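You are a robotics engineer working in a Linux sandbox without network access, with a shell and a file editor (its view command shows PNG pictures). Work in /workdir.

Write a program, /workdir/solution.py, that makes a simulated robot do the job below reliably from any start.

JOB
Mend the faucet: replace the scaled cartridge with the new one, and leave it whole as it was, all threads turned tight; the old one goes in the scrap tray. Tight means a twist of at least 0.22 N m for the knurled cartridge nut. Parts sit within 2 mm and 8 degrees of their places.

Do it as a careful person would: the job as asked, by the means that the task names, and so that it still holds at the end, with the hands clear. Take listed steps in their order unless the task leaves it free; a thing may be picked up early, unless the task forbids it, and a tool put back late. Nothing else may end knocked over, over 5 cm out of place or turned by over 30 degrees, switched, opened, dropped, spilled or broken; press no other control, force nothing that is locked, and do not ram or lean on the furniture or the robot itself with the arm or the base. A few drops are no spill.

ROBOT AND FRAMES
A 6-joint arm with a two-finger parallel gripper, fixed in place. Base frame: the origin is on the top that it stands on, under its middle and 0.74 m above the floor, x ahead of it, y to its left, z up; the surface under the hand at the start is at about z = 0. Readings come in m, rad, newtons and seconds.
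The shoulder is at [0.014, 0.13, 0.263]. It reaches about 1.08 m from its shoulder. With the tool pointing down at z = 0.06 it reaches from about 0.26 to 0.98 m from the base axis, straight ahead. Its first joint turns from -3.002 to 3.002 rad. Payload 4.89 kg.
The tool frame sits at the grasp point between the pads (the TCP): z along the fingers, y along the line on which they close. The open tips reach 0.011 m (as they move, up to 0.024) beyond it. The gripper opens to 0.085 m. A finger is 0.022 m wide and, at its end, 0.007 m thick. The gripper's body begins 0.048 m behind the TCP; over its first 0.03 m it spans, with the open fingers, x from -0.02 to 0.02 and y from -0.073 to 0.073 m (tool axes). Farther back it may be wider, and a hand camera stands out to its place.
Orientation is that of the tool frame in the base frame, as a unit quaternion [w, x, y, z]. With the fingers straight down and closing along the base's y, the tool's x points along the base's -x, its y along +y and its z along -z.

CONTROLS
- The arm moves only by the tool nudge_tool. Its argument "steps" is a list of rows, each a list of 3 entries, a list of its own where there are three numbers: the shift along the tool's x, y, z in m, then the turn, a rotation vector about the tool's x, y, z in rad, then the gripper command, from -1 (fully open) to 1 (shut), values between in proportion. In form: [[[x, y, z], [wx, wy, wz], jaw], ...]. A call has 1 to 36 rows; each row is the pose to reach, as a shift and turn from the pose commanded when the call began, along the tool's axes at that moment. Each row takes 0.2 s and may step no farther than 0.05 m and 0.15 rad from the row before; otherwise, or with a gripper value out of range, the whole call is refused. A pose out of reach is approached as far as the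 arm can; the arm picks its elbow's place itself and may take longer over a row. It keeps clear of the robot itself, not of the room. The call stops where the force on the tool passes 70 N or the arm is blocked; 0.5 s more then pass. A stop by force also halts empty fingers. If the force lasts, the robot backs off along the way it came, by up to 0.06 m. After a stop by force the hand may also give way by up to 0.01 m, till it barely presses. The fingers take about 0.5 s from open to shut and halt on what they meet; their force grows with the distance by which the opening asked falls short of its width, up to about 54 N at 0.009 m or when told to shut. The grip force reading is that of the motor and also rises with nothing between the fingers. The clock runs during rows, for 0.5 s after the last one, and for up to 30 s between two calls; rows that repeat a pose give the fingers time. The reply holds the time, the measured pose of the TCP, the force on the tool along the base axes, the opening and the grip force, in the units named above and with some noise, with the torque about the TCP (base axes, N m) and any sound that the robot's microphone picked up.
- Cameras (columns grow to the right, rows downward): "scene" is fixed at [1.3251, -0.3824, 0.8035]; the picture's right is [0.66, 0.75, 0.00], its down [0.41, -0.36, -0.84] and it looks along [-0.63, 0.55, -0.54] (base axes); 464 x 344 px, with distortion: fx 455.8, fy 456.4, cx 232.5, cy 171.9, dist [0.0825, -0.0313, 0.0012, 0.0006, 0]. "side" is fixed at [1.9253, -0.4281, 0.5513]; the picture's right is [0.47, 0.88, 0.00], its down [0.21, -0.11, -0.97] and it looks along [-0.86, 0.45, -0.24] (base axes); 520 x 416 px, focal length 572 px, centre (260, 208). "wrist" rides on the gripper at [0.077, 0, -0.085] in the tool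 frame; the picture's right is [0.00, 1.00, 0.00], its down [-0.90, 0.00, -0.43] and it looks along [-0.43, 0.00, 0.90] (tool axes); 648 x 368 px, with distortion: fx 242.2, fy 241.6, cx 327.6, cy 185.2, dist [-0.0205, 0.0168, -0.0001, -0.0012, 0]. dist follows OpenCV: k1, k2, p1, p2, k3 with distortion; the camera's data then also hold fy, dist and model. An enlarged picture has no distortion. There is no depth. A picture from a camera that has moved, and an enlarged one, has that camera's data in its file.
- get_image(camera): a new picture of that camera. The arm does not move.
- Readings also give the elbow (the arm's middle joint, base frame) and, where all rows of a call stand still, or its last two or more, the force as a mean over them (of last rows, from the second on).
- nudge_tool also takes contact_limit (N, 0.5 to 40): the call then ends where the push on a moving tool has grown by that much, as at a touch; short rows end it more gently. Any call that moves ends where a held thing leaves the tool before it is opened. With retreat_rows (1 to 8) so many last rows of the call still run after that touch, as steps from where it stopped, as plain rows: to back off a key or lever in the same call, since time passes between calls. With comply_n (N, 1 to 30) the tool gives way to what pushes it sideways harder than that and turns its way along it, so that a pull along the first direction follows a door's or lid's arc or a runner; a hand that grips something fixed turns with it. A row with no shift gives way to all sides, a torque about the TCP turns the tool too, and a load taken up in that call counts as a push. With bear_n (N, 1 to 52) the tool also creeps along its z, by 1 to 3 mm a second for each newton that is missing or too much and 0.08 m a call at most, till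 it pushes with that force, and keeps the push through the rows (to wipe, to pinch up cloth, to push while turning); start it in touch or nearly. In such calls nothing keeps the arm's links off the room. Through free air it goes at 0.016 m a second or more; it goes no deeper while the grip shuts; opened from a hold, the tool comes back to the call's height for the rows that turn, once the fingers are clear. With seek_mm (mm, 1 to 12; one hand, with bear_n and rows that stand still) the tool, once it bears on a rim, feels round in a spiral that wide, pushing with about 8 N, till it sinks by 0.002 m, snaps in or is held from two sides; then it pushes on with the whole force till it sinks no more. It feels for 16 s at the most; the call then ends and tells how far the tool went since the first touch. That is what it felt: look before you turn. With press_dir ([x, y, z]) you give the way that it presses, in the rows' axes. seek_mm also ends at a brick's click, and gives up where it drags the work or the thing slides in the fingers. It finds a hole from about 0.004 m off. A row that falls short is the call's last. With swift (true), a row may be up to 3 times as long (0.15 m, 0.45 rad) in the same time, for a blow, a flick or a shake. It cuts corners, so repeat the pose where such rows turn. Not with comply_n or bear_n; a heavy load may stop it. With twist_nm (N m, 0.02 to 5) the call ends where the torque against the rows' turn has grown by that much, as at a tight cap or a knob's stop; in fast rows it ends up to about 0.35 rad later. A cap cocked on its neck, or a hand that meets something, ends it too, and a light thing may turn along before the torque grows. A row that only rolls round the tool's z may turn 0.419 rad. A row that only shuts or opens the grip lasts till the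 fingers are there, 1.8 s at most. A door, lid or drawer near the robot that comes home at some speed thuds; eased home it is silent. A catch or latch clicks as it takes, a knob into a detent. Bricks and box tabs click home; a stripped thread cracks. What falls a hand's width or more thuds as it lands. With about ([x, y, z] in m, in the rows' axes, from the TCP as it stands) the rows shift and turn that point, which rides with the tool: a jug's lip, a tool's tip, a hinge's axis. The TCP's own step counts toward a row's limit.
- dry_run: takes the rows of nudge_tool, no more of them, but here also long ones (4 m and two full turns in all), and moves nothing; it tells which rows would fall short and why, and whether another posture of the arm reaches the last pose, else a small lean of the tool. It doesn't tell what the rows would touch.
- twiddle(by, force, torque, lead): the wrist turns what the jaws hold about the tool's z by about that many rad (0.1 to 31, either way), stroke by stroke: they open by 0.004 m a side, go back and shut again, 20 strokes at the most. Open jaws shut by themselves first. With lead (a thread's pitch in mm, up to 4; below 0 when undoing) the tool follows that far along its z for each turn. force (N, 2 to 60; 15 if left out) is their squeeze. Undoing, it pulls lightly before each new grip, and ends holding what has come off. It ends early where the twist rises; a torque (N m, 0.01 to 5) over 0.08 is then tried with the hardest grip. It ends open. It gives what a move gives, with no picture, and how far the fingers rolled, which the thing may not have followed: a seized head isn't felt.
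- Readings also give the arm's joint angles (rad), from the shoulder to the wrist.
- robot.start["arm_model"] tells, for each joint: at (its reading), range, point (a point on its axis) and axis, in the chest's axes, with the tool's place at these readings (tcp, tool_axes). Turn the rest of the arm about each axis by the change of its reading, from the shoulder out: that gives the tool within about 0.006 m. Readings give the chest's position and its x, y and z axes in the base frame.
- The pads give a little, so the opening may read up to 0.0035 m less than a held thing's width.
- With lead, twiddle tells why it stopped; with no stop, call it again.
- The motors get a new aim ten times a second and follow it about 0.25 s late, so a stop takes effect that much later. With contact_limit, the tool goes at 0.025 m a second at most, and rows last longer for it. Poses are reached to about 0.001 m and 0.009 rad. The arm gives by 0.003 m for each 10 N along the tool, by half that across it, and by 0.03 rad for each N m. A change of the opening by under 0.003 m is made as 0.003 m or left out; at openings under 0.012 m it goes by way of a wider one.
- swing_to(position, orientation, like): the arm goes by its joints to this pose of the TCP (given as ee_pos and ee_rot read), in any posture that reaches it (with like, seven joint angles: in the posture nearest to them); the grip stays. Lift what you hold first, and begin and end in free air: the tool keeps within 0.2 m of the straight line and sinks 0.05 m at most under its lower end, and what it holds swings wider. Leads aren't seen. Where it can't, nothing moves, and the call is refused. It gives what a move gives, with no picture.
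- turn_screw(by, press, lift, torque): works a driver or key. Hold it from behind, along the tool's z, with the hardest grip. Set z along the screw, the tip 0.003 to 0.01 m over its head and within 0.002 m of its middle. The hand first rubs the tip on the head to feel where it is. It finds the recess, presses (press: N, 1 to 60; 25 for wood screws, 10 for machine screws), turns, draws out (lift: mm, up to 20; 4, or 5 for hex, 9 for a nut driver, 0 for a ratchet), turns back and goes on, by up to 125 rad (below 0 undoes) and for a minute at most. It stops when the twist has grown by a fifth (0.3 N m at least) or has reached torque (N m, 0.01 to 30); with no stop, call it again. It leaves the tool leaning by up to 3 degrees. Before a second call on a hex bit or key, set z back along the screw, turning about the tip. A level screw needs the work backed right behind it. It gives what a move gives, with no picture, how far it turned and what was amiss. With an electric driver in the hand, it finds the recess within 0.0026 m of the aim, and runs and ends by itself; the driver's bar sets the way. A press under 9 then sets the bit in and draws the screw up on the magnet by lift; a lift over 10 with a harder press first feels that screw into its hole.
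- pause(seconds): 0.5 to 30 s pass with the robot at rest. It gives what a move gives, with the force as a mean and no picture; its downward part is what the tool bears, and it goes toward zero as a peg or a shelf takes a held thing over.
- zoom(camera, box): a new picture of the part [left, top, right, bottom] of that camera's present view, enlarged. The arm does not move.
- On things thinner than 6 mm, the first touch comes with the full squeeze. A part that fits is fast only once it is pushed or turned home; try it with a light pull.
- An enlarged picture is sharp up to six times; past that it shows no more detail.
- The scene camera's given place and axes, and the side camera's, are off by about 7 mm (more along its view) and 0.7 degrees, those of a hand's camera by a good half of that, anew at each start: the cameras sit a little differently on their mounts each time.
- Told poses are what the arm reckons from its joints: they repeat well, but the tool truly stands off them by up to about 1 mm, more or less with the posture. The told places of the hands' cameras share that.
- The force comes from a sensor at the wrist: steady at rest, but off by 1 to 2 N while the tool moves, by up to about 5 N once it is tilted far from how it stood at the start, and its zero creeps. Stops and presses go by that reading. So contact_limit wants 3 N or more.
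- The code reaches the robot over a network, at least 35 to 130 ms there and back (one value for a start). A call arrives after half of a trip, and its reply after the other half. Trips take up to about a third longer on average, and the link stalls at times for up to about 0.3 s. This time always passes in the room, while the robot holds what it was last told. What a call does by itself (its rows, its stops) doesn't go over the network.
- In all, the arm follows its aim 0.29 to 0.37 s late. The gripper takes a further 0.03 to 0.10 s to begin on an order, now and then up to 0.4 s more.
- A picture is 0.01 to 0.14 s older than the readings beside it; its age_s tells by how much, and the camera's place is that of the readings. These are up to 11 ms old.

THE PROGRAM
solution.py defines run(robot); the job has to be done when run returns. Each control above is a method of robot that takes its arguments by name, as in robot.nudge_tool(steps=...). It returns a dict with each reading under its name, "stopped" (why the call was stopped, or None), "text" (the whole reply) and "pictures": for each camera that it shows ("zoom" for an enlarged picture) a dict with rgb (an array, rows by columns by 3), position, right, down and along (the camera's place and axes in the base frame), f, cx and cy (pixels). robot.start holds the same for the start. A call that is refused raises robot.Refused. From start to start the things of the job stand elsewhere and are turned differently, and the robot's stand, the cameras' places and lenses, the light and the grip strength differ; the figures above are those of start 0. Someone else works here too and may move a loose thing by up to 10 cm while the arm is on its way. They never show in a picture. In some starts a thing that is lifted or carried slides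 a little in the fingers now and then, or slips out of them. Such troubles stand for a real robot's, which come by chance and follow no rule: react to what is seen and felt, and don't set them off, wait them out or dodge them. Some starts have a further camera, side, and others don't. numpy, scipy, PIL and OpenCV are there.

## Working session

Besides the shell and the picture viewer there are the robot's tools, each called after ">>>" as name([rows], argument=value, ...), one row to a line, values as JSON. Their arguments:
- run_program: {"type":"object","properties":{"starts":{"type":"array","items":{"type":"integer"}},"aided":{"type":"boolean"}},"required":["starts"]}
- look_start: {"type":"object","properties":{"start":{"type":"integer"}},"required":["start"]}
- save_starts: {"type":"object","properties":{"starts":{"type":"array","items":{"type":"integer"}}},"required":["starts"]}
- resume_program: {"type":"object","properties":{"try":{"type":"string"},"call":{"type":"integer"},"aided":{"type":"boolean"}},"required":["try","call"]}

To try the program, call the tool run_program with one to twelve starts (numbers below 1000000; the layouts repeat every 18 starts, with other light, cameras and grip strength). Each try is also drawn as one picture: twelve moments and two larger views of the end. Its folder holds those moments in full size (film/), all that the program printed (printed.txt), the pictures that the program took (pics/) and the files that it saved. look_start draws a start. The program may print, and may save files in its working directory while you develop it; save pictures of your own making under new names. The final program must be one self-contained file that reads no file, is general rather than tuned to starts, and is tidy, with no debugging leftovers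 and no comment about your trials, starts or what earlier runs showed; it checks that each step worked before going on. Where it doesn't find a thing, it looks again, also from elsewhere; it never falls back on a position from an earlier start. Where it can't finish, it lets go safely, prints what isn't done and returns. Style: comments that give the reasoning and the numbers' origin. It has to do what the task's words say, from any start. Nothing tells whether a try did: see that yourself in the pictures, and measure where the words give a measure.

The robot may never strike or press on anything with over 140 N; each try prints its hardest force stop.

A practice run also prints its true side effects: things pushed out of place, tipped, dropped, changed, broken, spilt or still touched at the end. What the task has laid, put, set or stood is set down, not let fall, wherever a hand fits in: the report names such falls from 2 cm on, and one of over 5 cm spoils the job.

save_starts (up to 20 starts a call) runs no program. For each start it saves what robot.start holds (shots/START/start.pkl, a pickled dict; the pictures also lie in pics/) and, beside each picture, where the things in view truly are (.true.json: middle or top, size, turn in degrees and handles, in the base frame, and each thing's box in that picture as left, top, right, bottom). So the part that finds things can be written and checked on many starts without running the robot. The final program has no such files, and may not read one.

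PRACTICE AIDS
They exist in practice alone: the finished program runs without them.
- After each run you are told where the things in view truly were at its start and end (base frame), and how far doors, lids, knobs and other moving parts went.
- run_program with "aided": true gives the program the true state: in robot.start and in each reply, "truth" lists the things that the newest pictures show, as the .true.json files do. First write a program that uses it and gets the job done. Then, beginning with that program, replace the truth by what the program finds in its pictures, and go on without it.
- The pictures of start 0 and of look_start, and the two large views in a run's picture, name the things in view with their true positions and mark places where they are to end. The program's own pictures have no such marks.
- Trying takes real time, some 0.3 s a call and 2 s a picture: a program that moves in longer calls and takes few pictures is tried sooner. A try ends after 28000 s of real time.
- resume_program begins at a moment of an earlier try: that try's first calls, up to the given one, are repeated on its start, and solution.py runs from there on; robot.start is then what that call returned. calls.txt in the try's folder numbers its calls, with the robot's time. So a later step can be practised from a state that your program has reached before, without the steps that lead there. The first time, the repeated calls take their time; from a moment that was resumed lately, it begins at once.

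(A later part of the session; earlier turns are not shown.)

```bash
cd /workdir && cat src/d_find.py src/f_bench.py
```

```text
def best_pose(views, shape, poses, shifts, slack):
    """The best of all poses and shifts, and its score."""
    table = np.array([np.mean([view.scores(shape, pose, shifts, slack) for view in views], 0) for pose in poses])
    which, shift = np.unravel_index(table.argmax(), table.shape)
    return poses[which] + shifts[shift], table[which, shift]


def polish(views, shape, pose, doubt, reaches=(0.6 * MM, 0.4 * MM, 0.4 * MM)):
    """The pose fitted to the edges, and its score in the view that agrees least. Zeros in `doubt` stay fixed."""
    pose = pose.changed(fit(lambda x: [(view, shape, pose.changed(x)) for view in views], doubt, reaches))
    return pose, min(view.scores(shape, pose)[0] for view in views)


def spun(pose, angles):
    return [pose * Pose(R=turn(z=angle)) for angle in angles]


def swung(pose, R, height):
    """The pose turned by R (outer axes) about the point at `height` on its own axis."""
    pivot = pose([0, 0, height])
    return Pose(pivot + R @ (pose.p - pivot), R @ pose.R)


ON_FLOOR = (3 * MM, 3 * MM, 0, 0, 0, 5 * DEG)
ANYHOW = (3 * MM, 3 * MM, 3 * MM, 8 * DEG, 8 * DEG, 8 * DEG)


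def find_standing(views, shape, pose, reach, turns=(0.0,)):
    """A thing that stands level within `reach` of `pose`: first on a coarse grid, then on a fine one."""
    pose, _ = best_pose(views, shape, spun(pose, turns), grid(1.2 * MM, reach, reach, 0), 0.8 * MM)
    pose, _ = best_pose(views, shape, [pose], grid(0.3 * MM, 1.5 * MM, 1.5 * MM, 0), 0)
    return polish(views, shape, pose, ON_FLOOR)


def find_in_hand(view, part, grip):
    """The part's pose in the tool frame and its score, starting from `grip`.

    Flat pads leave it free to slide along the tool's x and z and to pitch about y, and little else. A slide along
    the line of sight hardly shows, so the part is taken to have slid only if that fits clearly better.
    """
    def settled(held, doubt):
        held = held.changed(fit(lambda x: [(view, part.shape, tool * held.changed(x))], doubt,
                                (0.8 * MM, 0.5 * MM, 0.4 * MM)))
        return held, view.scores(part.shape, tool * held)[0]

    # The pads square up a cartridge's stem, but a round hub may turn between them.
    tool, spin = view.tool, 3 * DEG * (part is LEVER)
    pose = tool * grip
    for slide, pitch, steps, slack in ((12 * MM, 15 * DEG, 5, 0.8 * MM), (2 * MM, 3 * DEG, 2, 0)):
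        ticks = np.arange(-steps, steps + 1) / steps
        poses = [swung(pose, turn(*(a * pitch * tool.R[:, 1])), 0.7 * part.height) + b * slide * tool.R[:, 2]
                 for a in ticks for b in ticks]
        pose, _ = best_pose([view], part.shape, poses, grid(slide / 16, slide, slide / 6, 0) @ tool.R.T, slack)
    slid = settled(tool.inverse() * pose, (2 * MM, MM, 2 * MM, 0.3 * DEG, 3 * DEG, spin))
    kept = settled(grip, (MM, MM, 0, 0, 0, spin))
    return slid if slid[1] > kept[1] + 0.05 else kept


def find_anyhow(views, part, starts, reach):
    """A part in any attitude near one of the poses `starts`: its pose, and its score."""
    pose, _ = best_pose(views, part.rough, starts, grid(1.2 * MM, reach, reach, 0), 1 * MM)
    for angle, step in ((12 * DEG, 3 * MM), (10 * DEG, 3 * MM), (5 * DEG, 1.5 * MM), (2 * DEG, 0.7 * MM)):
        poses = [swung(pose, turn(*(pose.R @ (a, b, 0))), part.height / 2) + dz * UP
                 for a, b in grid(angle, angle, angle) for dz in (-step, 0, step)]
        pose, _ = best_pose(views, part.rough, poses, grid(step / 3, step, step, 0), step / 3)
    if part.keyed:
        pose, _ = polish(views, part.rough, pose, ANYHOW)
        pose, _ = best_pose(views, part.shape, spun(pose, np.arange(0, 360, 4) * DEG), grid(0.4 * MM, MM, MM, 0), 0)
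    return polish(views, part.shape, pose, ANYHOW)


def ways_to_rest(part):
    """Its poses on a floor, in groups that look unlike each other: upright, upside down, and lying each way."""
    lying = [part.resting(np.pi / 2, azimuth * DEG) for azimuth in range(0, 360, 15)]
    return [[part.resting(0)], [part.resting(np.pi)], lying[:12], lying[12:]]


def find_resting(views, part, point, floors):
    """A part in any attitude within 2 cm of the point, resting on one of the floors: its pose, and its score."""
    found = []
    for group in ways_to_rest(part):
        pose, score = find_anyhow(views, part, [pose + at(point, z) for pose in group for z in floors], 0.02)
        # A fit that sinks into the floor has matched the wrong edges.
        ends = pose(np.outer([0, part.height], UP))[:, 2] - np.array([part.radius, part.crown]) * np.sin(pose.tilt)
        found.append((pose, score - 20 * max(0, min(floors) - 2 * MM - ends.min())))
    # Standing leaves fewer freedoms, and so gives a firmer fit.
    upright = found[0][0]
    level = Pose(at(upright.p, min(floors, key=lambda z: abs(z - upright.p[2]))), turn(z=upright.azimuth))
    level, _ = find_standing(views, part.rough, level, 6 * MM)
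    if part.keyed:
        level, _ = best_pose(views, part.marks, spun(level, np.arange(0, 360, 2) * DEG), np.zeros((1, 3)), 0)
    level, score = polish(views, part.shape, level, ON_FLOOR)
    return max(found + [(level, score + 0.05)], key=second)


def has_hue(view, part, points):
    """The share of the points' pixels that show the part's colour."""
    if part.hue is None:
        return 1.0
    more, less, ratio = part.hue
    logs = np.log(view.sample(view.smooth, view.project(points)) + 8)
    return np.mean(logs[:, more] - logs[:, less] > ratio)


def looks_like(view, part, pose):
    """Whether a ring inside the part's wall shows its colour, as it does from any side."""
    ring = [at(0.75 * part.radius * unit(angle), part.waist) for angle in np.arange(0, 360, 10) * DEG]
    return has_hue(view, part, pose(ring)) > 0.5


def propose(view, part, centre, floor):
    """Likely places of the part in a wide view, as (score, pose), best first. floor(point) is the height there."""
    tile, found = 60 * MM, []
    shifts, probes = grid(1.5 * MM, tile / 2, tile / 2, 0), grid(3 * MM, tile * 0.7, tile * 0.7, 0)
    for point in at(centre, 0) + grid(tile, 0.3, 0.3, 0):
        point[2] = floor(point)
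        if view.sees(point + probes).mean() > 0.3 and has_hue(view, part, point + probes) > 0.005:
            poses = [pose + point for group in ways_to_rest(part) for pose in group]
            pose, score = best_pose([view], part.rough, poses, shifts, 1.2 * MM)
            if looks_like(view, part, pose):
                found.append((score, pose))
    return distinct(found, 25 * MM)


def distinct(found, spacing):
    """The (score, pose) pairs, best first, without those that lie near a better one."""
    kept = []
    for score, pose in sorted(found, key=lambda item: -item[0]):
        if all(apart(pose.p, other.p) > spacing for _, other in kept):
            kept.append((score, pose))
    return kept


def top_view(view, centre, reach, z, step):
    """The picture laid onto the level plane at z: log colours, where they are valid, and the cells' places."""
    count = 2 * round(reach / step) + 1
    cells = (grid(step, reach, reach, 0) + at(centre, z)).reshape(count, count, 3).transpose(1, 0, 2)
    return np.log(view.sample(view.rgb, view.project(cells)) + 8), view.sees(cells), cells


def find_rectangles(view, centre, reach, z, step, size, colour, contrast):
    """Level rectangles of this size whose sides have the most contrast, as (score, pose), best first.

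    `colour` weighs the log channels so that the sum is lower inside; `contrast` is a step that counts in full.
    """
    logs, seen, cells = top_view(view, centre, reach, z, step)
    feature = cv2.GaussianBlur(logs @ np.float32(colour), (0, 0), 0.8)
    n, half = len(feature), [round(side / 2 / step) for side in size]
    found = []
    for degrees in range(0, 180, 3):
        warp = cv2.getRotationMatrix2D(((n - 1) / 2, (n - 1) / 2), degrees, 1)
        image, inside = (cv2.warpAffine(np.float32(a), warp, (n, n)) for a in (feature, seen))
        score = 0
        for axis, length, width in ((1, half[0], half[1]), (0, half[1], half[0])):
            rise = np.clip((np.roll(image, -2, axis) - np.roll(image, 2, axis)) / contrast, -1, 1)
            rise *= np.minimum(np.roll(inside, -3, axis), np.roll(inside, 3, axis)) > 0.99
            side = cv2.blur(rise, (1, 2 * width + 1) if axis else (2 * width + 1, 1), borderType=cv2.BORDER_CONSTANT)
            score = score + (np.roll(side, -length, axis) - np.roll(side, length, axis)) / 4
        row, column = np.unravel_index(score.argmax(), score.shape)
        offset = cv2.invertAffineTransform(warp) @ [column, row, 1] * step
        found.append((score[row, column], Pose(cells[0, 0] + at(offset, 0), turn(z=degrees * DEG))))
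    return distinct(found, min(size) / 2)


def find_boards(view, centre, reach):
    """The board is less yellow than the wooden top round it."""
    return find_rectangles(view, centre, reach, BOARD_TOP, 5 * MM, BOARD_SIZE, (1, 0, -1), 0.12)


def find_plate(view, centre):
    """The faucet's slate plate is much darker than the board, and no redder: that tells it from the tray."""
    score, pose = find_rectangles(view, centre, 0.3, PLATE_TOP, 2 * MM, PLATE_SIZE, (1.5, -0.5, 0), 0.5)[0]
    return score, pose + (BOARD_TOP - PLATE_TOP) * UP


def find_tray(view, centre):
    return find_rectangles(view, centre, 0.35, TRAY_RIM, 2 * MM, TRAY_SIZE, (-1, 1, 0), 0.6)[0]


def find_leaflet(views, board):
    """Upright cylinders (x, y, top, radius) that cover the leaflet, which leans back beside a long side.

    Whatever is paper-white there is taken for its foot. From the foot it rises 1.6 in 1, up to 0.27 m.
    """
    posts = []
    along, out = np.meshgrid(np.arange(-0.33, 0.335, 0.005), np.arange(0.15, 0.31, 0.005), indexing="ij")
    for side in (1, -1):
        paper = np.zeros(along.shape, bool)
        for view in views:
            cells = board(np.stack([along, side * out, np.full_like(out, -BOARD_TOP)], -1))
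            usual = np.median(view.sample(view.smooth, view.project(board(grid(0.02, 0.2, 0.1, 0)))), 0)
            logs = np.log((view.sample(view.smooth, view.project(cells)) + 8) / (usual + 8))
            paper |= view.sees(cells) & (logs[..., 2] > 0.05) & (logs[..., 2] - logs[..., 0] > 0.06)
        paper = cv2.morphologyEx(np.uint8(paper), cv2.MORPH_OPEN, np.ones((3, 2)))
        for column in range(2, len(paper) - 2, 5):
            white = paper[column - 2:column + 3].any(0)
            if white.any():
                foot = out[0, white.argmax()]
                posts += [(*board([along[column, 0], side * (foot + back), 0])[:2], min(1.6 * back, 0.27), 0.015)
                          for back in np.arange(0.012, 0.19, 0.025)]
    return posts


def fit_mount(views, mount, faucet, shapes, sightings=None):
    """Fits the camera's seat on the hand and the faucet's pose together to views from several sides.

    The plate and the lever stand at different, known heights, which tells a tilt of the camera from a shift.
    """
    def arrange(x):
        for view in views:
            view.remount(mount.changed(x[:6]))
        return [(view, shape, faucet.changed(x[6:])) for view in views for shape in shapes]

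    change = fit(arrange, (6 * MM,) * 3 + (0.5 * DEG,) * 3 + ON_FLOOR, np.array([1, 1, 0.6, 0.4]) * MM, sightings)
    arrange(change)
    return mount.changed(change[:6]), faucet.changed(change[6:])


def calibrate(views, mount, faucet):
    """The camera's seat, the whole faucet's pose, and the score of the view that agrees least with them."""
    lever, whole = LEVER.shape.raised(LEVER.seat), faucet_shape([SLEEVE, LEVER])
    # The plate looks the same after half a turn; the lever's handle and dots don't.
    faucet = max(spun(faucet, (0, np.pi)),
                 key=lambda pose: sum(find_standing([view], lever, pose, 12 * MM)[1] for view in views))
    for reach in (14 * MM, 4 * MM):
        sightings = [find_standing([view], shape, faucet, reach, np.array([-2, 0, 2]) * DEG)[0]
                     for view in views for shape in (PLATE, lever)]
        mount, faucet = fit_mount(views, mount, faucet, (PLATE, lever), sightings)
    mount, faucet = fit_mount(views, mount, faucet, (whole,))
    return mount, faucet, min(view.scores(whole, faucet)[0] for view in views)



# ---------------------------------------------------------------- the bench

def covers(pose, size, point, margin=0.0):
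    """Whether the point lies over a rectangle, at least `margin` inside it."""
    return bool((np.abs(pose.inverse()(point)[:2]) < np.divide(size, 2) - margin).all())


def line_of_sight(point, eye):
    """Spheres along the way from just over a point to the camera."""
    return np.column_stack([np.linspace(point, eye, 12)[1:], np.full(11, 0.015)])


class Bench:
    """Where things were last seen. `places` holds the loose parts whose place is known."""

    def __init__(self, board, faucet, tray, leaflet):
        self.board, self.faucet, self.tray, self.leaflet, self.places = board, faucet, tray, leaflet, {}

    def floor(self, point):
        levels = ((self.faucet, PLATE_SIZE, PLATE_TOP), (self.tray, TRAY_SIZE, TRAY_FLOOR),
                  (self.board, BOARD_SIZE, BOARD_TOP))
        return next((z for pose, size, z in levels if covers(pose, size, point)), 0.0)

    def floors(self, point):
        """The heights of all floors within 2 cm of the point."""
        return sorted({self.floor(point + offset) for offset in grid(0.02, 0.02, 0.02, 0)})

    def seat(self, part):
        return self.faucet + part.seat * UP

    def posts(self, but):
        """Upright cylinders (x, y, top, radius) that cover the robot's foot and everything but one part."""
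        faucet = [(0, 0, 0.14, 0.025)] + [(x, 0, 0.075, 0.017) for x in np.arange(0.03, 0.11, 0.018)]
        faucet += [(x, y, 0.015, 0.014) for x in np.linspace(-0.04, 0.04, 5) for y in np.linspace(-0.055, 0.055, 6)]
        rim = [(x, y, 0, 0.004) for x, y in grid(0.01, 0.05, 0.04) if abs(x) > 0.045 or abs(y) > 0.035]
        posts = [placed(np.array(faucet), self.faucet), placed(np.array(rim), self.tray), [(0, 0, 0.14, 0.2)]]
        for part, pose in self.places.items():
            if part is not but:
                balls = placed(part.balls, pose)
                posts.append(balls + np.outer(balls[:, 3], [0, 0, 1, 0]))
        return np.vstack(posts + [np.reshape(self.leaflet, (-1, 4))])

    def gauge(self, part, floor):
        """A function that gives the least distance of spheres from all but this part and what it stands on.

        As the posts go down to the floor, spheres that are clear of them can also come down from above.
        """
        posts = self.posts(part)
        posts = posts[posts[:, 2] > floor + MM]

        def room(balls):
            beside = np.linalg.norm(balls[:, None, :2] - posts[:, :2], axis=2) - posts[:, 3]
            above = balls[:, 2:3] - posts[:, 2]
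            distance = np.hypot(np.maximum(beside, 0), np.maximum(above, 0)) + np.minimum(np.maximum(beside, above), 0)
            return (distance - balls[:, 3:]).min()
        return room
```

```bash
cd /workdir && cat src/e_arm.py src/z_dev.py src/y_drop.py; cat tools/sum2.py tools/ed.py tools/lib2.py; ls runs | tail -30
```

```text
# ---------------------------------------------------------------- the arm

CARRY = 0.20        # TCP height at which every held part clears the faucet by about 3 cm
CLEAR = 0.31        # TCP height at which the fingertips clear the leaflet
OVERVIEW = 0.36     # TCP height from which the camera takes in the board's whole length
WRIST_RANGE = 2.9   # the last joint ends at 3.05 rad
STROKE = 2.12       # a tightening stroke goes this far each way, which leaves room to draw the nut tight
FULL_OPENING = 0.085


class Setback(Exception):
    """A step went wrong in a way that looking again may put right."""


class Slipped(Setback):
    """The held part has left the fingers."""


def between(start, end, step):
    """Rows along the straight way from one pose to another. A row may turn 0.15 rad at most."""
    swing = rotvec(end.R @ start.R.T)
    count = int(max(1, np.ceil(np.linalg.norm(end.p - start.p) / step), np.ceil(np.linalg.norm(swing) / 0.14)))
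    return [start.changed(np.hstack([end.p - start.p, swing]) * k / count) for k in range(1, count + 1)]


class Arm:
    """Moves to poses in the base frame. `tool` is the measured pose, `aim` the commanded one."""

    def __init__(self, robot):
        self.robot, self.sounds = robot, ""
        self.read(robot.start)
        self.aim, self.opening = self.tool, self.gap
        model = robot.start["arm_model"]
        self.pivot = np.add(model["point"][0], robot.start["chest position"])
        self.offset = np.dot(np.subtract(model["tcp"], model["point"][0]), model["axis"][1])
        picture = robot.start["pictures"]["wrist"]
        self.lens = View(picture, self.tool.inverse() * View(picture).camera)
        self.mount = Pose()

    def read(self, reply):
        self.tool = Pose(reply["ee_pos"], Rotation.from_quat(np.roll(reply["ee_rot"], -1)).as_matrix())
        self.force, self.torque = np.array(reply["ft_force"]), np.array(reply["ft_torque"])
        self.gap, self.wrist, self.stopped = reply["finger_gap"], reply["joint angles"][-1], reply["stopped"]
        self.sounds += "".join(line for line in reply["text"].splitlines() if "heard" in line)

    def posture(self, tool):
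        """The last joint's angle and the places of the three wrist joints for a pose of the tool.

        By the arm model the last two axes meet 0.242 m behind the TCP. From there one link goes 0.1 m back
        within the arm's plane, and the next one 0.127 m across it.
        """
        hub = tool([0, 0, -0.242])
        bearing = heading(hub - self.pivot) - np.arcsin(min(1.0, self.offset / apart(hub, self.pivot)))
        across = unit(bearing + np.pi / 2)
        back = np.cross(across, tool.R[:, 2])
        back /= np.linalg.norm(back)
        angle = np.arctan2(-back @ tool.R[:, 1], back @ tool.R[:, 0])
        return angle, np.array([hub, hub + 0.1 * back, hub + 0.1 * back - 0.127 * across])

    def suits(self, tool):
        """Whether the last joint stays off its stop at this pose and on the way down to it, and the wrist off the top."""
        (angle, joints), (level, _) = (self.posture(pose) for pose in (tool, Pose(tool.p, down(tool.azimuth))))
        return max(abs(angle), abs(level), abs(angle - level)) < WRIST_RANGE and joints[:, 2].min() > 0.11

    def balls(self, tool, opening):
        """Spheres (x, y, z, radius) round the fingers, the gripper's body, the camera and the wrist."""
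        y, tip = opening / 2 / MM, finger_reach(opening) / MM
        finger = [(6, y + 3.5, tip - 6, 6), (-6, y + 3.5, tip - 6, 6), (0, y + 5, tip - 19, 11),
                  (0, y + 12, tip - 36, 14), (0, y + 18, tip - 55, 20), (0, 52, -64, 24)]
        hand = [(x, side * y, z, radius) for x, y, z, radius in finger for side in (1, -1)]
        hand += [(0, 0, -85, 40), (80, 0, -97, 29), (-45, 0, -100, 22), (0, 0, -140, 45), (0, 0, -190, 45)]
        wrist = np.column_stack([self.posture(tool)[1], np.full(3, 0.065)])
        return np.vstack([placed(np.array(hand) * MM, tool), wrist])

    def over(self, point, z, azimuth, back=0.0, aside=0.0):
        """Goes to look at the point, drawn back from the camera's side, or as near to there as the arm can."""
        place = at(point - back * unit(azimuth) + aside * unit(azimuth + np.pi / 2), z)
        inward = np.sign(0.6 - np.hypot(*place[:2])) * unit(heading(place))
        for shift in np.arange(0, 0.2, 0.03):
            tool = Pose(place + shift * inward, down(azimuth))
            angle = self.posture(tool)[0]
            tool *= Pose(R=turn(z=np.clip(angle, -WRIST_RANGE, WRIST_RANGE) - angle))
            if self.route(tool):
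                break
        self.travel(tool)

    def azimuth_for(self, point, angle):
        """The tool's azimuth over a point with the last joint at this angle."""
        return self.posture(Pose(point, down(0)))[0] - angle

    def steps(self, poses):
        inward, jaw = self.aim.inverse(), float(np.clip(1 - 2 * self.opening / FULL_OPENING, -1, 1))
        return [[step.p.tolist(), rotvec(step.R).tolist(), jaw] for step in (inward * pose for pose in poses)]

    def rows(self, poses, loaded=False, **limits):
        """Runs through the poses; gives False if one of the limits ended the move."""
        for index in range(0, len(poses), 36):
            start, batch = self.aim, poses[index:index + 36]
            reply = self.robot.nudge_tool(steps=self.steps(batch), **limits)
            self.read(reply)
            self.aim, way = batch[-1], batch[-1].p - start.p
            if "out of reach" in reply["text"]:
                self.aim = self.tool
                raise Setback("a pose is out of reach")
            if self.stopped:
                # After a touch the robot keeps its aim on the row's line; after other stops it takes the measured pose.
                on_line = "line" in self.stopped and way @ way > 1e-8
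                self.aim = start + way * ((self.tool.p - start.p) @ way) / (way @ way) if on_line else self.tool
                if "left the tool" in self.stopped:
                    raise Slipped("the part slipped out of the fingers")
                if not limits:
                    raise Setback(f"the arm was stopped ({self.stopped})")
                return False
            if not loaded:
                # Rows are relative, so the aim is slowly drawn to the readings lest errors add up.
                error = np.hstack([self.tool.p - self.aim.p, rotvec(self.tool.R @ self.aim.R.T)])
                self.aim = self.aim.changed(error * (0.3 if np.linalg.norm(error[:3]) < 2.5 * MM else 1))
        return True

    def move(self, goal, step=0.045, **limits):
        return self.rows(between(self.aim, goal, step), **limits)

    def lift(self, height, step=0.045, **limits):
        """Up or down while in touch with something."""
        return self.move(self.aim + height * UP, step, loaded=True, **limits)

    def lower(self, z, limit):
        """Down to a height at 20 mm/s; gives False if something was touched on the way."""
        return self.move(Pose(at(self.aim.p, z), self.aim.R), 4 * MM, contact_limit=limit)

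    def roll(self, angle, step=0.4, **limits):
        """Turns the last joint to an angle; a rising angle turns a nut clockwise."""
        by = angle - self.wrist
        count = int(abs(by) / step) + 1
        return self.rows([self.aim * Pose(R=turn(z=by * k / count)) for k in range(1, count + 1)], True, **limits)

    def grip(self, opening):
        self.opening = opening
        self.rows([self.aim], loaded=True)

    @property
    def snapped(self):
        """Whether a part was heard to snap in, and not to pop out since."""
        return self.sounds.rfind("snap") > self.sounds.rfind("pop")

    def rise(self, z=CARRY):
        if self.aim.p[2] < z - 2 * MM:
            self.move(Pose(at(self.aim.p, z), self.aim.R))

    def crossing(self, here, there):
        """Rows between two level poses, on an arc round the robot, with the wrist turning away from its stop."""
        spin = (self.posture(here)[0] - self.posture(there)[0]
                + wrap(self.azimuth_for(there.p, 0) - self.azimuth_for(here.p, 0)))
        swing, radii = wrap(heading(there.p) - heading(here.p)), [np.hypot(*pose.p[:2]) for pose in (here, there)]
        # A long swing takes the shoulder past things that no camera has shown, so it is made slowly.
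        step = 0.045 if abs(swing) < 25 * DEG else 0.012
        count = int(np.hypot(swing * max(radii), radii[1] - radii[0]) / step) + 1
        under_way = np.clip(spin, -0.135 * count, 0.135 * count)
        poses = [Pose(at(np.interp(share, (0, 1), radii) * unit(heading(here.p) + share * swing), here.p[2]),
                      turn(z=share * under_way) @ here.R) for share in np.arange(1, count + 1) / count]
        # A row that only rolls may turn three times as far.
        count = int(abs(spin - under_way) / 0.4) + 1
        return poses + [poses[-1] * Pose(R=turn(z=(under_way - spin) * k / count)) for k in range(1, count + 1)]

    def route(self, goal):
        """Rows that go straight up, across with the fingers down, and down to the carrying height over the goal.

        Gives None if the arm would meet its own stand on them or below, which only a dry run tells.
        """
        start = self.aim
        near = apart(start.p, goal.p) < 0.015 and np.linalg.norm(rotvec(goal.R @ start.R.T)) < 0.3
        last = max(goal.p[2], min(start.p[2], CARRY) if near else CARRY)
        for height in sorted({max(start.p[2], last), last}, reverse=True):
            poses = between(start, Pose(at(start.p, height), start.R), 0.045)
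            if not near:
                here, there = (Pose(at(pose.p, height), down(pose.azimuth)) for pose in (start, goal))
                poses += between(poses[-1], here, 0.045) + self.crossing(here, there)
            for z in (height, last):
                poses += between(poses[-1], Pose(at(goal.p, z), goal.R), 0.045)
            # The roll is left out of the question, as a dry run takes a long one the wrong way round.
            samples = [pose * Pose(R=turn(z=self.wrist - self.posture(pose)[0]))
                       for pose in poses[::len(poses) // 34 + 1] + [poses[-1], goal]]
            if "every row is in reach" in self.robot.dry_run(steps=self.steps(samples))["text"]:
                return poses
        return None

    def travel(self, goal):
        poses = self.route(goal)
        if not poses:
            raise Setback("a place is out of reach")
        self.rows(poses)
        # Below the carrying height something may have been put in the way.
        if goal.p[2] < self.aim.p[2] - 2 * MM and not self.lower(goal.p[2], 6):
            raise Setback("the hand touched something on its way down")

    def look(self):
        view = View(self.robot.get_image(camera="wrist")["pictures"]["wrist"], self.lens.seat, self.mount)
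        view.mask(fingers(self.gap), view.tool)
        return view

    def zoom(self, point, size):
        """An enlarged picture that is `size` high at the point."""
        self.lens.tool = self.tool
        self.lens.remount(self.mount)
        frame = np.array(self.lens.valid.shape[::-1])
        half = frame / 2 * np.clip(size / self.lens.pixel_size(point) / frame[1], 1 / 6, 1)
        middle = np.clip(self.lens.project(point), half, frame - half)
        box = [int(edge) for edge in (*(middle - half), *(middle + half))]
        view = View(self.robot.zoom(camera="wrist", box=box)["pictures"]["zoom"], self.lens.seat, self.mount)
        view.blockers.append((fingers(self.gap), view.tool))
        return view


# ======== development hooks
import pickle, time, traceback
DEV = dict(n=0, truth={}, log=open('log.txt', 'w'), t=0, save=True, fault=None)
def L(*a): print(f"[{DEV['t']:.0f}]", *a, file=DEV['log'], flush=True)
def f1(v, k=1000, n=1): return '(' + ' '.join(f'{x*k:.{n}f}' for x in v) + ')'
def fp(p): return 'None' if p is None else f'{f1(p.p)} az={p.azimuth/DEG:.1f} tilt={p.tilt/DEG:.1f}'
NAMES = {LEVER: 'mixer faucet lever', SLEEVE: 'faucet sleeve', NUT: 'knurled cartridge nut', OLD: 'scaled cartridge', NEW: 'new cartridge'}
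def tp(part):
    t = DEV['truth'].get(NAMES[part])
    if not t: return None, 'no truth'
    a = np.radians(t['yaw'] - 90); c = np.array(t['centre'])
    if t['tilt'] > 8: return None, f"TRUE mid={f1(c)} yaw={t['yaw']} tilt={t['tilt']}"
    off = .0285 * unit(a) if part is LEVER else .0015 * unit(a + np.pi / 2) if part in (OLD, NEW) else 0 * c
    return Pose(c - off - UP * t['size'][2] / 2, turn(z=a)), f"truetilt={t['tilt']}"
def err(part, pose):
    q, s = tp(part)
    if pose is None: return f'None TRUE {fp(q)} {s}'
    if q is None: return f'{fp(pose)} mid={f1(part.middle(pose))} {s}'
    return f'{fp(pose)} ERR {f1(pose.p-q.p)} {wrap(pose.azimuth-q.azimuth)/DEG:.1f} {s}'
class Spy:
    def __init__(s, r): s.r, s.start, s.Refused = r, r.start, r.Refused
    def __getattr__(s, name):
        def call(**k):
            r = getattr(s.r, name)(**k); DEV['t'] = r.get('time_s', DEV['t'])
            if r.get('pictures') and name != 'nudge_tool':
                t = r.get('truth') or []
                DEV['truth'] = {x['name']: x for x in (t['things'] if isinstance(t, dict) else t)}
                DEV['pic'] = list(r['pictures'].values())[0]
            DEV['last'] = r
            if name == 'dry_run' and 'every row' not in r['text']: L('  DRY', len(k['steps']), r['text'][:400].replace('\n', ' | '))
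            return r
        return call
def hook(cls, name, after=None, before=None):
    f = getattr(cls, name) if cls else globals()[name]
    def g(*a, **k):
        if before: before(*a, **k)
        try: r = f(*a, **k)
        except Setback as e:
            if not getattr(e, 'told', 0): L('!! SETBACK in', name, e); e.told = 1
            raise
        if after: after(r, *a, **k)
        return r
    setattr(cls, name, g) if cls else globals().__setitem__(name, g)
def _read(r, a, reply):
    if not hasattr(a, 'aim'): return
    ex = [l[:150] for l in reply['text'].split('\n') if not l.startswith(('time_s','ee_','ft_','finger_gap','grip_force','joint angles','elbow','chest','joints allow','mean force'))]
    ex = ['TOUCH' if 'changed by as much' in l else l for l in ex]
    L(f"    p={f1(a.tool.p)} az={a.tool.azimuth/DEG:.0f} ln={180-a.tool.tilt/DEG:.0f} q7={a.wrist:.2f} F={f1(a.force,1)} T={f1(a.torque,1,2)} gap={a.gap*1e3:.1f}", *ex)
hook(Arm, 'read', _read)
def _view(v, a, *x):
    DEV['n'] += 1; L('  pic', DEV['n'])
    if DEV['save']:
        pickle.dump(dict(pic=DEV['pic'], seat=(a.lens.seat.p, a.lens.seat.R), mount=(a.mount.p, a.mount.R), gap=a.gap, truth=DEV['truth']), open(f"v{DEV['n']:03d}.pkl", 'wb'))
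hook(Arm, 'look', _view); hook(Arm, 'zoom', _view)
hook(None, 'find_standing', lambda r, views, shape, pose, reach, *a: DEV.get('quiet') or L(f'  standing {r[1]:.2f} moved {f1(r[0].p-pose.p)} {wrap(r[0].azimuth-pose.azimuth)/DEG:.1f}'))
hook(None, 'polish', lambda r, views, shape, pose, *a: DEV.update(pol=(r, pose)))
hook(None, 'find_anyhow', lambda r, views, part, *a: L(f'  anyhow {r[1]:.2f} {fp(r[0])}'))
hook(None, 'find_resting', lambda r, *a: L(f'  RESTING {r[1]:.2f}'))
def _loosen(r, j):
    a = j.arm
    if not DEV.get('loosen'): return
    a.grip(0); w = a.wrist; out = []
    for i in range(5): a.roll(a.wrist - .02); out.append(a.torque[2])
    a.roll(w + .06, .02); a.grip(NUT.opening); L('  TWIST', ' '.join(f'{x:.2f}' for x in out))
hook(Job, 'tighten', _loosen); DEV['loosen'] = 1
hook(Arm, 'rows', None, lambda a, *x, **k: 'seek_mm' in k and L('SEEK'))
hook(None, 'find_tray', lambda r, *a: L(f'  tray {r[0]:.2f} {fp(r[1])}', DEV['truth'].get('mixer scrap', {}).get('top')))
hook(None, 'find_plate', lambda r, *a: L(f'  plate {r[0]:.2f} {fp(r[1])}'))
hook(None, 'propose', lambda r, v, part, *a: L('  propose', part.name, [f'{s:.2f}{f1(part.middle(p)[:2],n=0)}' for s, p in r[:6]]))
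hook(None, 'calibrate', lambda r, *a: (DEV.update(quiet=0), L(f'CAL {r[2]:.2f} mount {f1(r[0].p)} faucet {fp(r[1])}')), lambda *a: DEV.update(quiet=1))
def _hand(r, view, part, grip):
    L(f'HAND {part.name} {r[1]:.2f} slide {f1(r[0].p-grip.p)} rot {f1(rotvec(r[0].R@grip.R.T),1/DEG)}', err(part, view.tool * r[0]).split('tilt=', 1)[1])
    L(f"  faucet polish {DEV['pol'][0][1]:.2f} moved {f1(DEV['pol'][0][0].p-DEV['pol'][1].p)}")
hook(None, 'find_in_hand', _hand)
hook(Lookout, 'examine', lambda r, s, part, p: L('EXAMINE', part.name, f1(p), '->', err(part, r)))
hook(Lookout, 'confirm', lambda r, s, part, p: L('CONFIRM', part.name, err(part, r)))
hook(Lookout, 'on_faucet', lambda r, s, part, az: L('ONFAUCET', part.name, f"{DEV['pol'][0][1]:.2f} off seat {f1(DEV['pol'][0][0].p-s.bench.seat(part).p)}", err(part, r)))
hook(Job, 'free_place', lambda r, s, part, rest, grips: L('PLACE', part.name, fp(r), f'{s.merit(s.bench.gauge(part,BOARD_TOP),part,r,grips)*1e3:.0f}'))
for _n in ('remove', 'scrap', 'fit', 'tip', 'pick', 'take_off', 'park', 'tighten', 'push_home', 'check_scrap', 'recover'):
    hook(Job, _n, None, lambda s, *a, _n=_n: L('==', _n, *[x.name for x in a if isinstance(x, Part)]))
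hook(Lookout, 'search', None, lambda s, p: L('== search', p.name))
def _home(r, j):
    j.arm.look(); L('LEAFLET', [(n, t.get('centre'), t.get('yaw')) for n, t in DEV['truth'].items() if 'box leaflet' in n])
hook(Job, 'leave', _home)
_run = run
def run(robot):
    try: _run(Spy(robot))
    except Exception: L(traceback.format_exc()); print(traceback.format_exc()[-600:])


# fault injection: open the fingers on the way, once for each part
import random
_cross = Arm.travel
JOB = []
_init = Job.__init__
def _i(s, r): _init(s, r); JOB.append(s); random.seed(int(r.start['pictures']['wrist']['rgb'].sum()))
Job.__init__ = _i
DROPS = {LEVER: 1, SLEEVE: 1, NUT: 1, OLD: 1, NEW: 1}
def _t(a, goal):
    j = JOB[0]
    if j.held and DROPS[j.held] and apart(a.aim.p, goal.p) > .06 and goal.tilt > 178 * DEG:
        poses = a.route(goal)
        if poses:
            ks = [k for k, p in enumerate(poses) if p.p[2] > .19]
            moving = [k for k in ks[1:] if apart(poses[k].p, poses[k - 1].p) > .005] or ks
            k = random.choice(moving); DROPS[j.held] -= 1
            st = a.steps(poses[:min(36, k + 3)])
            for x in st[max(0, min(k, 35) - 2):]: x[2] = -.8
            a.read(a.robot.nudge_tool(steps=st)); a.aim = a.tool; a.opening = .07; a.read(a.robot.pause(seconds=2)); a.aim = a.tool
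            L('DROPPED', j.held.name); raise Slipped('dropped on purpose')
    return _cross(a, goal)
Arm.travel = _t
import sys,re,glob
for d in sorted(glob.glob(f'/workdir/runs/{sys.argv[1]}_start*'),key=lambda d:int(d.split('start')[1])):
    t=open(d+'/log.txt').read(); g=lambda p:re.findall(p,t)
    mn=lambda x:f'{min(map(float,x)):.2f}' if x else '-'
    conf=g(r'standing (\S+) moved.*\n.*CONFIRM \D+ \('); plate=g(r'standing (\S+) moved.*\n(?:.*pic.*\n.*HAND|.*ONFAUCET)')
    onf=g(r'ONFAUCET \D+ (\d\.\d+) off seat \(.*?\) \('); hand=g(r'HAND (\D+) (\S+) slide \((.*?)\) rot \((.*?)\).*ERR \((.*?)\)')
    tw=re.findall(r'TWIST (.*)',t)
    print(d.split('/')[-1],'cal',g(r'CAL (\S+)'),'conf',mn(conf),'plate',mn(plate),'onf',mn(onf),'hand',mn([h[1] for h in hand]),'ex',g(r'RESTING (\S+)'),'tw',tw[-1:] )
    for h in hand:
        e=[float(x) for x in h[4].split()]; s=[float(x) for x in h[2].split()]
        if max(map(abs,e))>1.5 or abs(s[2])>.1: print('    ',h)
    for l in t.split('\n'):
        if re.search('SETBACK|DROPPED|Traceback|Error|== (search|tip)|EXAMINE.*None|leant|LEAFLET ..\S',l): print('    ',l[:170])
def sub(p,a,b):
    s=open(p).read(); assert s.count(a)==1,(p,a,s.count(a)); open(p,'w').write(s.replace(a,b))
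def cut(p,a,b,new):
    s=open(p).read(); i=s.index(a); j=s.index(b,i); open(p,'w').write(s[:i]+new+s[j:])
G,P,V,F,A,B,J,D=['/workdir/src/'+x+'.py' for x in 'a_geom b_parts c_view d_find e_arm f_bench g_job z_dev'.split()]
import sys,time,pickle,glob; sys.path.insert(0,'/workdir/tools')
from recs import sheet
for f in sorted(glob.glob('/workdir/src/[a-g]_*.py')): exec(compile(open(f).read(),f,'exec'))
np.set_printoptions(precision=2,suppress=True,linewidth=200)
NAMES = {LEVER: 'mixer faucet lever', SLEEVE: 'faucet sleeve', NUT: 'knurled cartridge nut', OLD: 'scaled cartridge', NEW: 'new cartridge'}
def load(run,n):
    r=pickle.load(open(f'/workdir/runs/{run}/v{n:03d}.pkl','rb')); v=View(r['pic'],Pose(*r['seat']),Pose(*r['mount'])); v.truth=r['truth']; v.gap=r['gap']
    if r['pic'].get('dist') is not None: v.mask(fingers(r['gap']),v.tool)
    else: v.blockers.append((fingers(r['gap']),v.tool))
    return v
def truepose(t):
    n=t['name']; a=np.radians(t['yaw']-90); c=np.array(t['centre'])
    if 'body' in n: return Pose(at(c-.0325*unit(a),.012),turn(z=a))
    off={'mixer faucet lever':.0285*unit(a)}.get(n,.0015*unit(a+np.pi/2) if n.endswith('cartridge') else 0*c)
    return Pose(c-off-UP*t['size'][2]/2,turn(z=a))
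def draw(v,items,k=1):
    im=cv2.resize(v.rgb*(.55+.45*v.valid[...,None]),None,fx=k,fy=k,interpolation=cv2.INTER_CUBIC).clip(0,255).astype(np.uint8)
    for (s,p),c in zip(items,[(0,255,0),(255,0,0),(255,255,0)]*9):
        for u in v.trace(s,p)[1]:
            if np.abs(u).max()<3000: cv2.circle(im,tuple(np.round(((u+.5)*k-.5)*8).astype(int)),9,c,-1,cv2.LINE_AA,3)
    return im
def crop(im,v,p,size,k=1):
    u=v.project(p)*k; h=int(size/v.pixel_size(p)/2*k); return cv2.getRectSubPix(im,(2*h,2*h),tuple(map(float,u)))
018_start1
018_start12
018_start17
018_start20
018_start27
018_start4
019_start1
020_start1
020_start12
020_start15
020_start17
020_start2
020_start8
021_start12
022_start39
022_start40
022_start41
022_start42
022_start43
022_start45
022_start46
022_start47
022_start49
022_start50
023_start14
024_start14
025_start104
025_start50
025_start68
025_start86
```

```bash
cd /workdir && for d in 025_start50 025_start104 022_start40; do echo == $d; grep -B22 TWIST runs/$d/log.txt | cut -c1-170 | sed 's/p=([^)]*) //; s/ln=0 //' ; done; cat src/x1.py src/x2.py
```

```text
== 025_start50
[383]     az=-20 q7=2.12 F=(0.0 0.4 1.0) T=(-0.11 -0.05 0.02) gap=40.0
[384]     az=-20 q7=2.12 F=(-0.6 -0.4 -0.3) T=(0.03 -0.08 -0.01) gap=53.2
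[388]     az=-137 q7=-2.12 F=(-0.2 0.4 -0.4) T=(-0.09 -0.01 -0.01) gap=53.2
[390]     az=-137 q7=-2.12 F=(-0.1 0.9 -0.9) T=(-0.20 -0.03 -0.02) gap=40.0
[391]     az=-137 q7=-2.12 F=(-0.5 1.2 1.9) T=(-0.07 -0.04 -0.02) gap=40.0
[399]     az=-20 q7=2.12 F=(-0.6 0.0 -0.4) T=(0.00 -0.08 0.02) gap=40.0
[400]     az=-20 q7=2.12 F=(-0.1 0.5 0.1) T=(-0.07 0.00 -0.01) gap=53.2
[403]     az=-137 q7=-2.12 F=(0.0 0.4 -0.6) T=(-0.06 0.01 -0.02) gap=53.2
[405]     az=-137 q7=-2.12 F=(-0.6 -2.8 0.1) T=(-0.10 0.02 -0.01) gap=40.0
[406]     az=-137 q7=-2.12 F=(0.1 1.2 2.9) T=(-0.14 0.03 -0.02) gap=40.0
[410]     az=108 q7=-0.11 F=(-0.1 -0.1 0.6) T=(-0.01 -0.01 -0.31) gap=39.6 stopped in row 19: the torque grew by the amount asked; the command
[411]     az=108 q7=-0.11 F=(0.4 -0.4 -0.7) T=(-0.04 -0.01 0.62) gap=39.6
[412]     az=106 q7=-0.07 F=(-0.8 -0.9 -0.7) T=(0.06 -0.03 0.68) gap=40.0
[414]     az=104 q7=-0.04 F=(-1.0 0.0 -0.6) T=(-0.02 -0.13 -0.01) gap=52.8
[415]     az=105 q7=-0.05 F=(-1.1 0.2 0.2) T=(-0.03 0.21 0.03) gap=40.0
[416]     az=105 q7=-0.06 F=(0.3 0.3 -0.1) T=(-0.13 -0.07 -0.23) gap=40.0
[417]     az=106 q7=-0.08 F=(-0.6 0.3 0.1) T=(-0.05 -0.10 -0.29) gap=39.6
[418]     az=108 q7=-0.10 F=(-0.2 0.0 -0.3) T=(-0.04 -0.06 -0.26) gap=39.6
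[419]     az=109 q7=-0.12 F=(-0.5 -0.6 -0.9) T=(0.05 -0.09 -0.24) gap=39.6
[420]     az=110 q7=-0.14 F=(-0.9 0.0 -0.4) T=(-0.01 -0.12 -0.15) gap=39.6
[422]     az=103 q7=-0.01 F=(-0.4 -0.7 -0.5) T=(0.04 0.03 0.71) gap=40.0
[423]     az=101 q7=0.01 F=(-0.1 0.1 -0.8) T=(-0.04 0.00 -0.02) gap=52.8
[423]   TWIST -0.23 -0.29 -0.26 -0.24 -0.15
== 025_start104
[324]     az=-20 q7=2.12 F=(-0.1 -0.4 -0.5) T=(0.06 -0.02 -0.02) gap=52.7
[328]     az=-137 q7=-2.12 F=(0.8 -0.8 -0.1) T=(0.13 0.11 0.00) gap=52.7
[329]     az=-137 q7=-2.12 F=(1.0 -0.7 -0.1) T=(0.10 0.14 0.00) gap=39.9
[330]     az=-137 q7=-2.12 F=(0.8 0.1 2.7) T=(0.11 0.14 0.00) gap=39.9
[338]     az=-19 q7=2.12 F=(4.0 -2.2 -0.6) T=(-0.14 0.24 0.04) gap=39.9
[340]     az=-20 q7=2.12 F=(0.5 -0.9 0.1) T=(0.15 0.08 0.01) gap=52.7
[343]     az=-137 q7=-2.12 F=(0.5 -0.3 -0.5) T=(0.07 0.07 0.00) gap=52.7
[344]     az=-137 q7=-2.12 F=(0.6 0.0 -0.2) T=(-0.04 -0.02 -0.04) gap=39.9
[346]     az=-137 q7=-2.12 F=(1.7 0.8 2.4) T=(-0.07 0.18 0.04) gap=39.9
[350]     az=106 q7=-0.07 F=(1.2 -0.1 0.5) T=(0.13 -0.30 -0.33) gap=39.9 stopped in row 20: the torque grew by the amount asked; the commanded
[352]     az=105 q7=-0.06 F=(-1.0 -1.0 0.1) T=(0.13 0.29 0.22) gap=39.9
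[353]     az=103 q7=-0.02 F=(1.2 -0.4 0.1) T=(0.07 -0.09 0.45) gap=39.9
[354]     az=101 q7=0.02 F=(-0.1 -0.5 -0.5) T=(0.10 0.01 0.43) gap=39.9
[356]     az=100 q7=0.04 F=(0.7 -0.7 -0.7) T=(0.11 0.11 0.01) gap=52.7
[357]     az=99 q7=0.04 F=(0.1 -1.3 0.1) T=(0.21 0.39 -0.09) gap=39.9
[358]     az=100 q7=0.02 F=(1.3 -1.3 -0.6) T=(-0.10 0.56 -0.26) gap=39.9
[359]     az=102 q7=0.00 F=(1.4 0.6 -0.1) T=(-0.01 -0.22 -0.22) gap=39.9
[360]     az=103 q7=-0.02 F=(2.0 -1.6 -0.1) T=(-0.09 0.59 -0.15) gap=39.9
[361]     az=104 q7=-0.04 F=(-0.5 -0.7 0.4) T=(0.33 -0.18 -0.27) gap=39.9
[362]     az=106 q7=-0.07 F=(1.2 -1.6 -0.2) T=(-0.03 0.58 -0.05) gap=39.9
[366]     az=96 q7=0.10 F=(1.4 0.4 0.7) T=(0.02 0.23 -0.02) gap=39.7
[368]     az=96 q7=0.10 F=(0.1 -0.6 0.3) T=(0.10 0.00 -0.01) gap=53.1
[368]   TWIST -0.26 -0.22 -0.15 -0.27 -0.05
== 022_start40
[297]     az=-45 q7=-2.12 F=(-0.6 -0.5 4.1) T=(-0.12 0.09 -0.01) gap=39.3
[305]     az=72 q7=2.12 F=(0.5 -3.7 3.8) T=(0.05 0.15 0.05) gap=39.3
[306]     az=72 q7=2.12 F=(1.0 0.1 0.8) T=(0.00 0.15 0.01) gap=52.8
[309]     az=-45 q7=-2.12 F=(0.6 0.2 0.8) T=(-0.03 0.09 0.01) gap=53.2
[311]     az=-45 q7=-2.12 F=(0.6 0.7 0.5) T=(-0.11 0.14 -0.01) gap=39.6
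[312]     az=-45 q7=-2.12 F=(0.0 1.0 3.2) T=(-0.20 0.22 -0.04) gap=39.6
[316]     az=-177 q7=0.17 F=(1.5 -1.4 0.4) T=(-0.48 -0.02 -0.27) gap=39.3 stopped in row 22: the torque grew by the amount asked; the commanded
[318]     az=-178 q7=0.19 F=(1.3 -2.7 1.1) T=(0.03 0.27 -0.11) gap=39.3
[319]     az=-180 q7=0.23 F=(0.7 -1.7 1.1) T=(0.80 0.40 0.03) gap=39.3
[320]     az=178 q7=0.27 F=(1.0 -1.0 0.8) T=(0.74 0.41 0.10) gap=39.3
[321]     az=176 q7=0.30 F=(-0.1 -1.6 2.2) T=(0.68 0.28 0.38) gap=38.7
[322]     az=174 q7=0.34 F=(0.4 -2.9 3.1) T=(0.56 0.52 0.24) gap=38.7
[323]     az=172 q7=0.38 F=(0.9 0.4 0.6) T=(-0.17 -0.15 0.84) gap=38.7
[324]     az=170 q7=0.40 F=(0.8 0.0 0.1) T=(0.01 0.12 0.00) gap=52.8
[326]     az=170 q7=0.40 F=(-0.7 -1.6 3.0) T=(0.43 0.41 -0.20) gap=38.7
[327]     az=171 q7=0.39 F=(0.4 -0.6 0.4) T=(0.36 0.17 -0.67) gap=38.7
[328]     az=172 q7=0.38 F=(0.7 2.2 0.3) T=(-0.20 0.04 -0.49) gap=38.7
[329]     az=173 q7=0.36 F=(1.0 -0.8 1.7) T=(0.39 0.33 -0.64) gap=38.7
[330]     az=174 q7=0.33 F=(1.4 -0.7 1.3) T=(0.14 0.24 -0.58) gap=38.7
[330]     az=175 q7=0.31 F=(0.2 0.6 2.1) T=(0.58 0.26 -0.47) gap=38.7
[333]     az=169 q7=0.42 F=(2.1 -1.7 -0.1) T=(0.43 0.28 0.65) gap=38.7
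[334]     az=168 q7=0.44 F=(0.4 0.2 0.6) T=(-0.02 0.07 0.00) gap=52.8
[334]   TWIST -0.67 -0.49 -0.64 -0.58 -0.47
def run(robot):
    a = Arm(robot); out = []
    print(robot.dry_run(steps=[[[0.2, 0.0, 0.0], [0, 0, 0], -1], [[0.3, 0.0, 0.0], [0, 0, 0], -1], [[0.0, 0.0, 0.0], [0, 0, 0], -1]]))
    print(robot.dry_run(steps=[[[0.02, 0.0, 0.0], [0, 0, 0], -1]])['text'])
    for z in (.04, .2, .31):
        for q in (-1.6, 1.6, 0):
            line = f'z={z} q={q}: '
            for b in range(-120, 121, 20):
                rows = []
                for k in (1, 2, 3, 4):
                    p = at(.5 * unit((33 + (b - 33) * k / 4) * DEG), .3 if k < 4 else z); rows.append(Pose(p, down(a.azimuth_for(p, q * k / 4))))
                R = np.arange(.44, .19, -.02)
                for r in R:
                    p = at(r * unit(b * DEG), z); rows.append(Pose(p, down(a.azimuth_for(p, q))))
                t = robot.dry_run(steps=[[s.p.tolist(), rotvec(s.R).tolist(), -1] for s in (a.aim.inverse() * p for p in rows)])['text']
                import re
                m = re.search(r'row (\d+)', t); k = int(m[1]) - 5 if m else 99
                line += f'{b}:' + ('ok' if k == 99 else f'{R[k]*100:.0f}' if k >= 0 else 'X') + ('b' if 'body' in t else '') + ' '
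            print(line)


def run(robot):
    a = Arm(robot)
    def tell(tag, rep):
        r = robot.get_image(camera='scene'); t = r.get('truth') or []; t = t['things'] if isinstance(t, dict) else t
        x = [x for x in t if x['name'] == 'gift box leaflet']
        print(tag, 'q', np.round(np.degrees(rep['joint angles'][:2])), x and (x[0].get('centre'), x[0].get('yaw'), x[0].get('tilt')))
    for b in (-10, -20, -28, -36, -44, -50, -56, -62, -68, -40):
        goal = Pose(at(.55 * unit(b * DEG), .36), down(np.pi + b * DEG))
        rep = robot.nudge_tool(steps=a.steps(between(a.aim, goal, .012)[:36])); a.read(rep); a.aim = a.tool
        tell(str(b) + ''.join(l for l in rep['text'].split('\n') if 'leant' in l)[-6:], rep)
```

```bash
cd /workdir && for d in 025_start50 025_start68 025_start86 025_start104; do echo == $d; grep -n -E "leant|LEAFLET|CAL" runs/$d/log.txt | cut -c1-200 ; done; ls runs/025_start104 | grep -v pkl; cat runs/025_start104/printed.txt | head; sed -n 1,12p runs/025_start104/calls.txt; grep -rl twiddle runs/*/calls.txt
```

```text
== 025_start50
9:[27]     p=(359.3 -446.4 219.3) az=-167 ln=0 q7=-1.46 F=(1.2 -0.9 -0.2) T=(0.11 0.20 -0.01) gap=85.2 the upper arm leant on something, up to 7 N
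17:[36] CAL 0.49 mount (-1.1 0.7 0.2) faucet (293.0 -461.7 12.0) az=170.8 tilt=0.0
369:[562] LEAFLET [('gift box leaflet', [0.313, 0.294, 0.133], 91.0)]
== 025_start68
14:[34]     p=(292.6 -462.0 200.6) az=-36 ln=0 q7=2.40 F=(-0.2 0.2 0.9) T=(-0.03 -0.03 0.02) gap=85.3 the upper arm leant on something, up to 5 N
16:[34] CAL 0.56 mount (-3.1 0.2 -3.1) faucet (293.1 -461.8 12.0) az=171.1 tilt=0.0
400:[561] LEAFLET [('gift box leaflet', [0.316, 0.244, 0.133], 94.0)]
== 025_start86
4:[20]     p=(330.1 -477.2 360.4) az=-3 ln=0 q7=1.89 F=(0.0 0.4 0.2) T=(-0.08 -0.01 0.02) gap=85.2 the upper arm leant on something, up to 9 N
16:[34] CAL 0.53 mount (-3.0 0.7 -2.0) faucet (294.6 -463.0 12.0) az=171.3 tilt=0.0
421:[610] LEAFLET [('gift box leaflet', [0.317, 0.265, 0.133], 94.0)]
== 025_start104
4:[21]     p=(329.2 -492.2 359.7) az=-3 ln=0 q7=1.89 F=(-0.1 -0.3 0.0) T=(0.04 0.00 -0.02) gap=85.3 the upper arm leant on something, up to 7 N
8:[25]     p=(361.5 -446.9 220.1) az=-167 ln=0 q7=-1.46 F=(1.1 -0.6 0.4) T=(0.09 0.15 -0.02) gap=85.3 the upper arm leant on something, up to 6 N
16:[35] CAL 0.61 mount (-1.3 -0.6 -2.7) faucet (292.7 -462.3 12.0) az=171.1 tilt=0.0
44:[61]     p=(390.4 -352.6 199.3) az=-0 ln=0 q7=2.05 F=(-0.2 -0.7 -1.1) T=(0.11 -0.05 -0.01) gap=42.0 the upper arm leant on something, up to 7 N
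331:[508] LEAFLET []
calls.txt
film
film.png
log.txt
pics
printed.txt
solution.py
The faucet is mended.
1 0.1 s get_image
2 0.4 s dry_run
3 0.5 s dry_run
4 8.5 s nudge_tool
5 16.5 s nudge_tool
6 16.6 s get_image
7 16.8 s dry_run
8 16.9 s dry_run
9 20.6 s nudge_tool
10 20.7 s get_image
11 21.0 s dry_run
12 21.2 s dry_run
runs/006_start1/calls.txt
runs/007_start1/calls.txt
runs/021_start12/calls.txt
```

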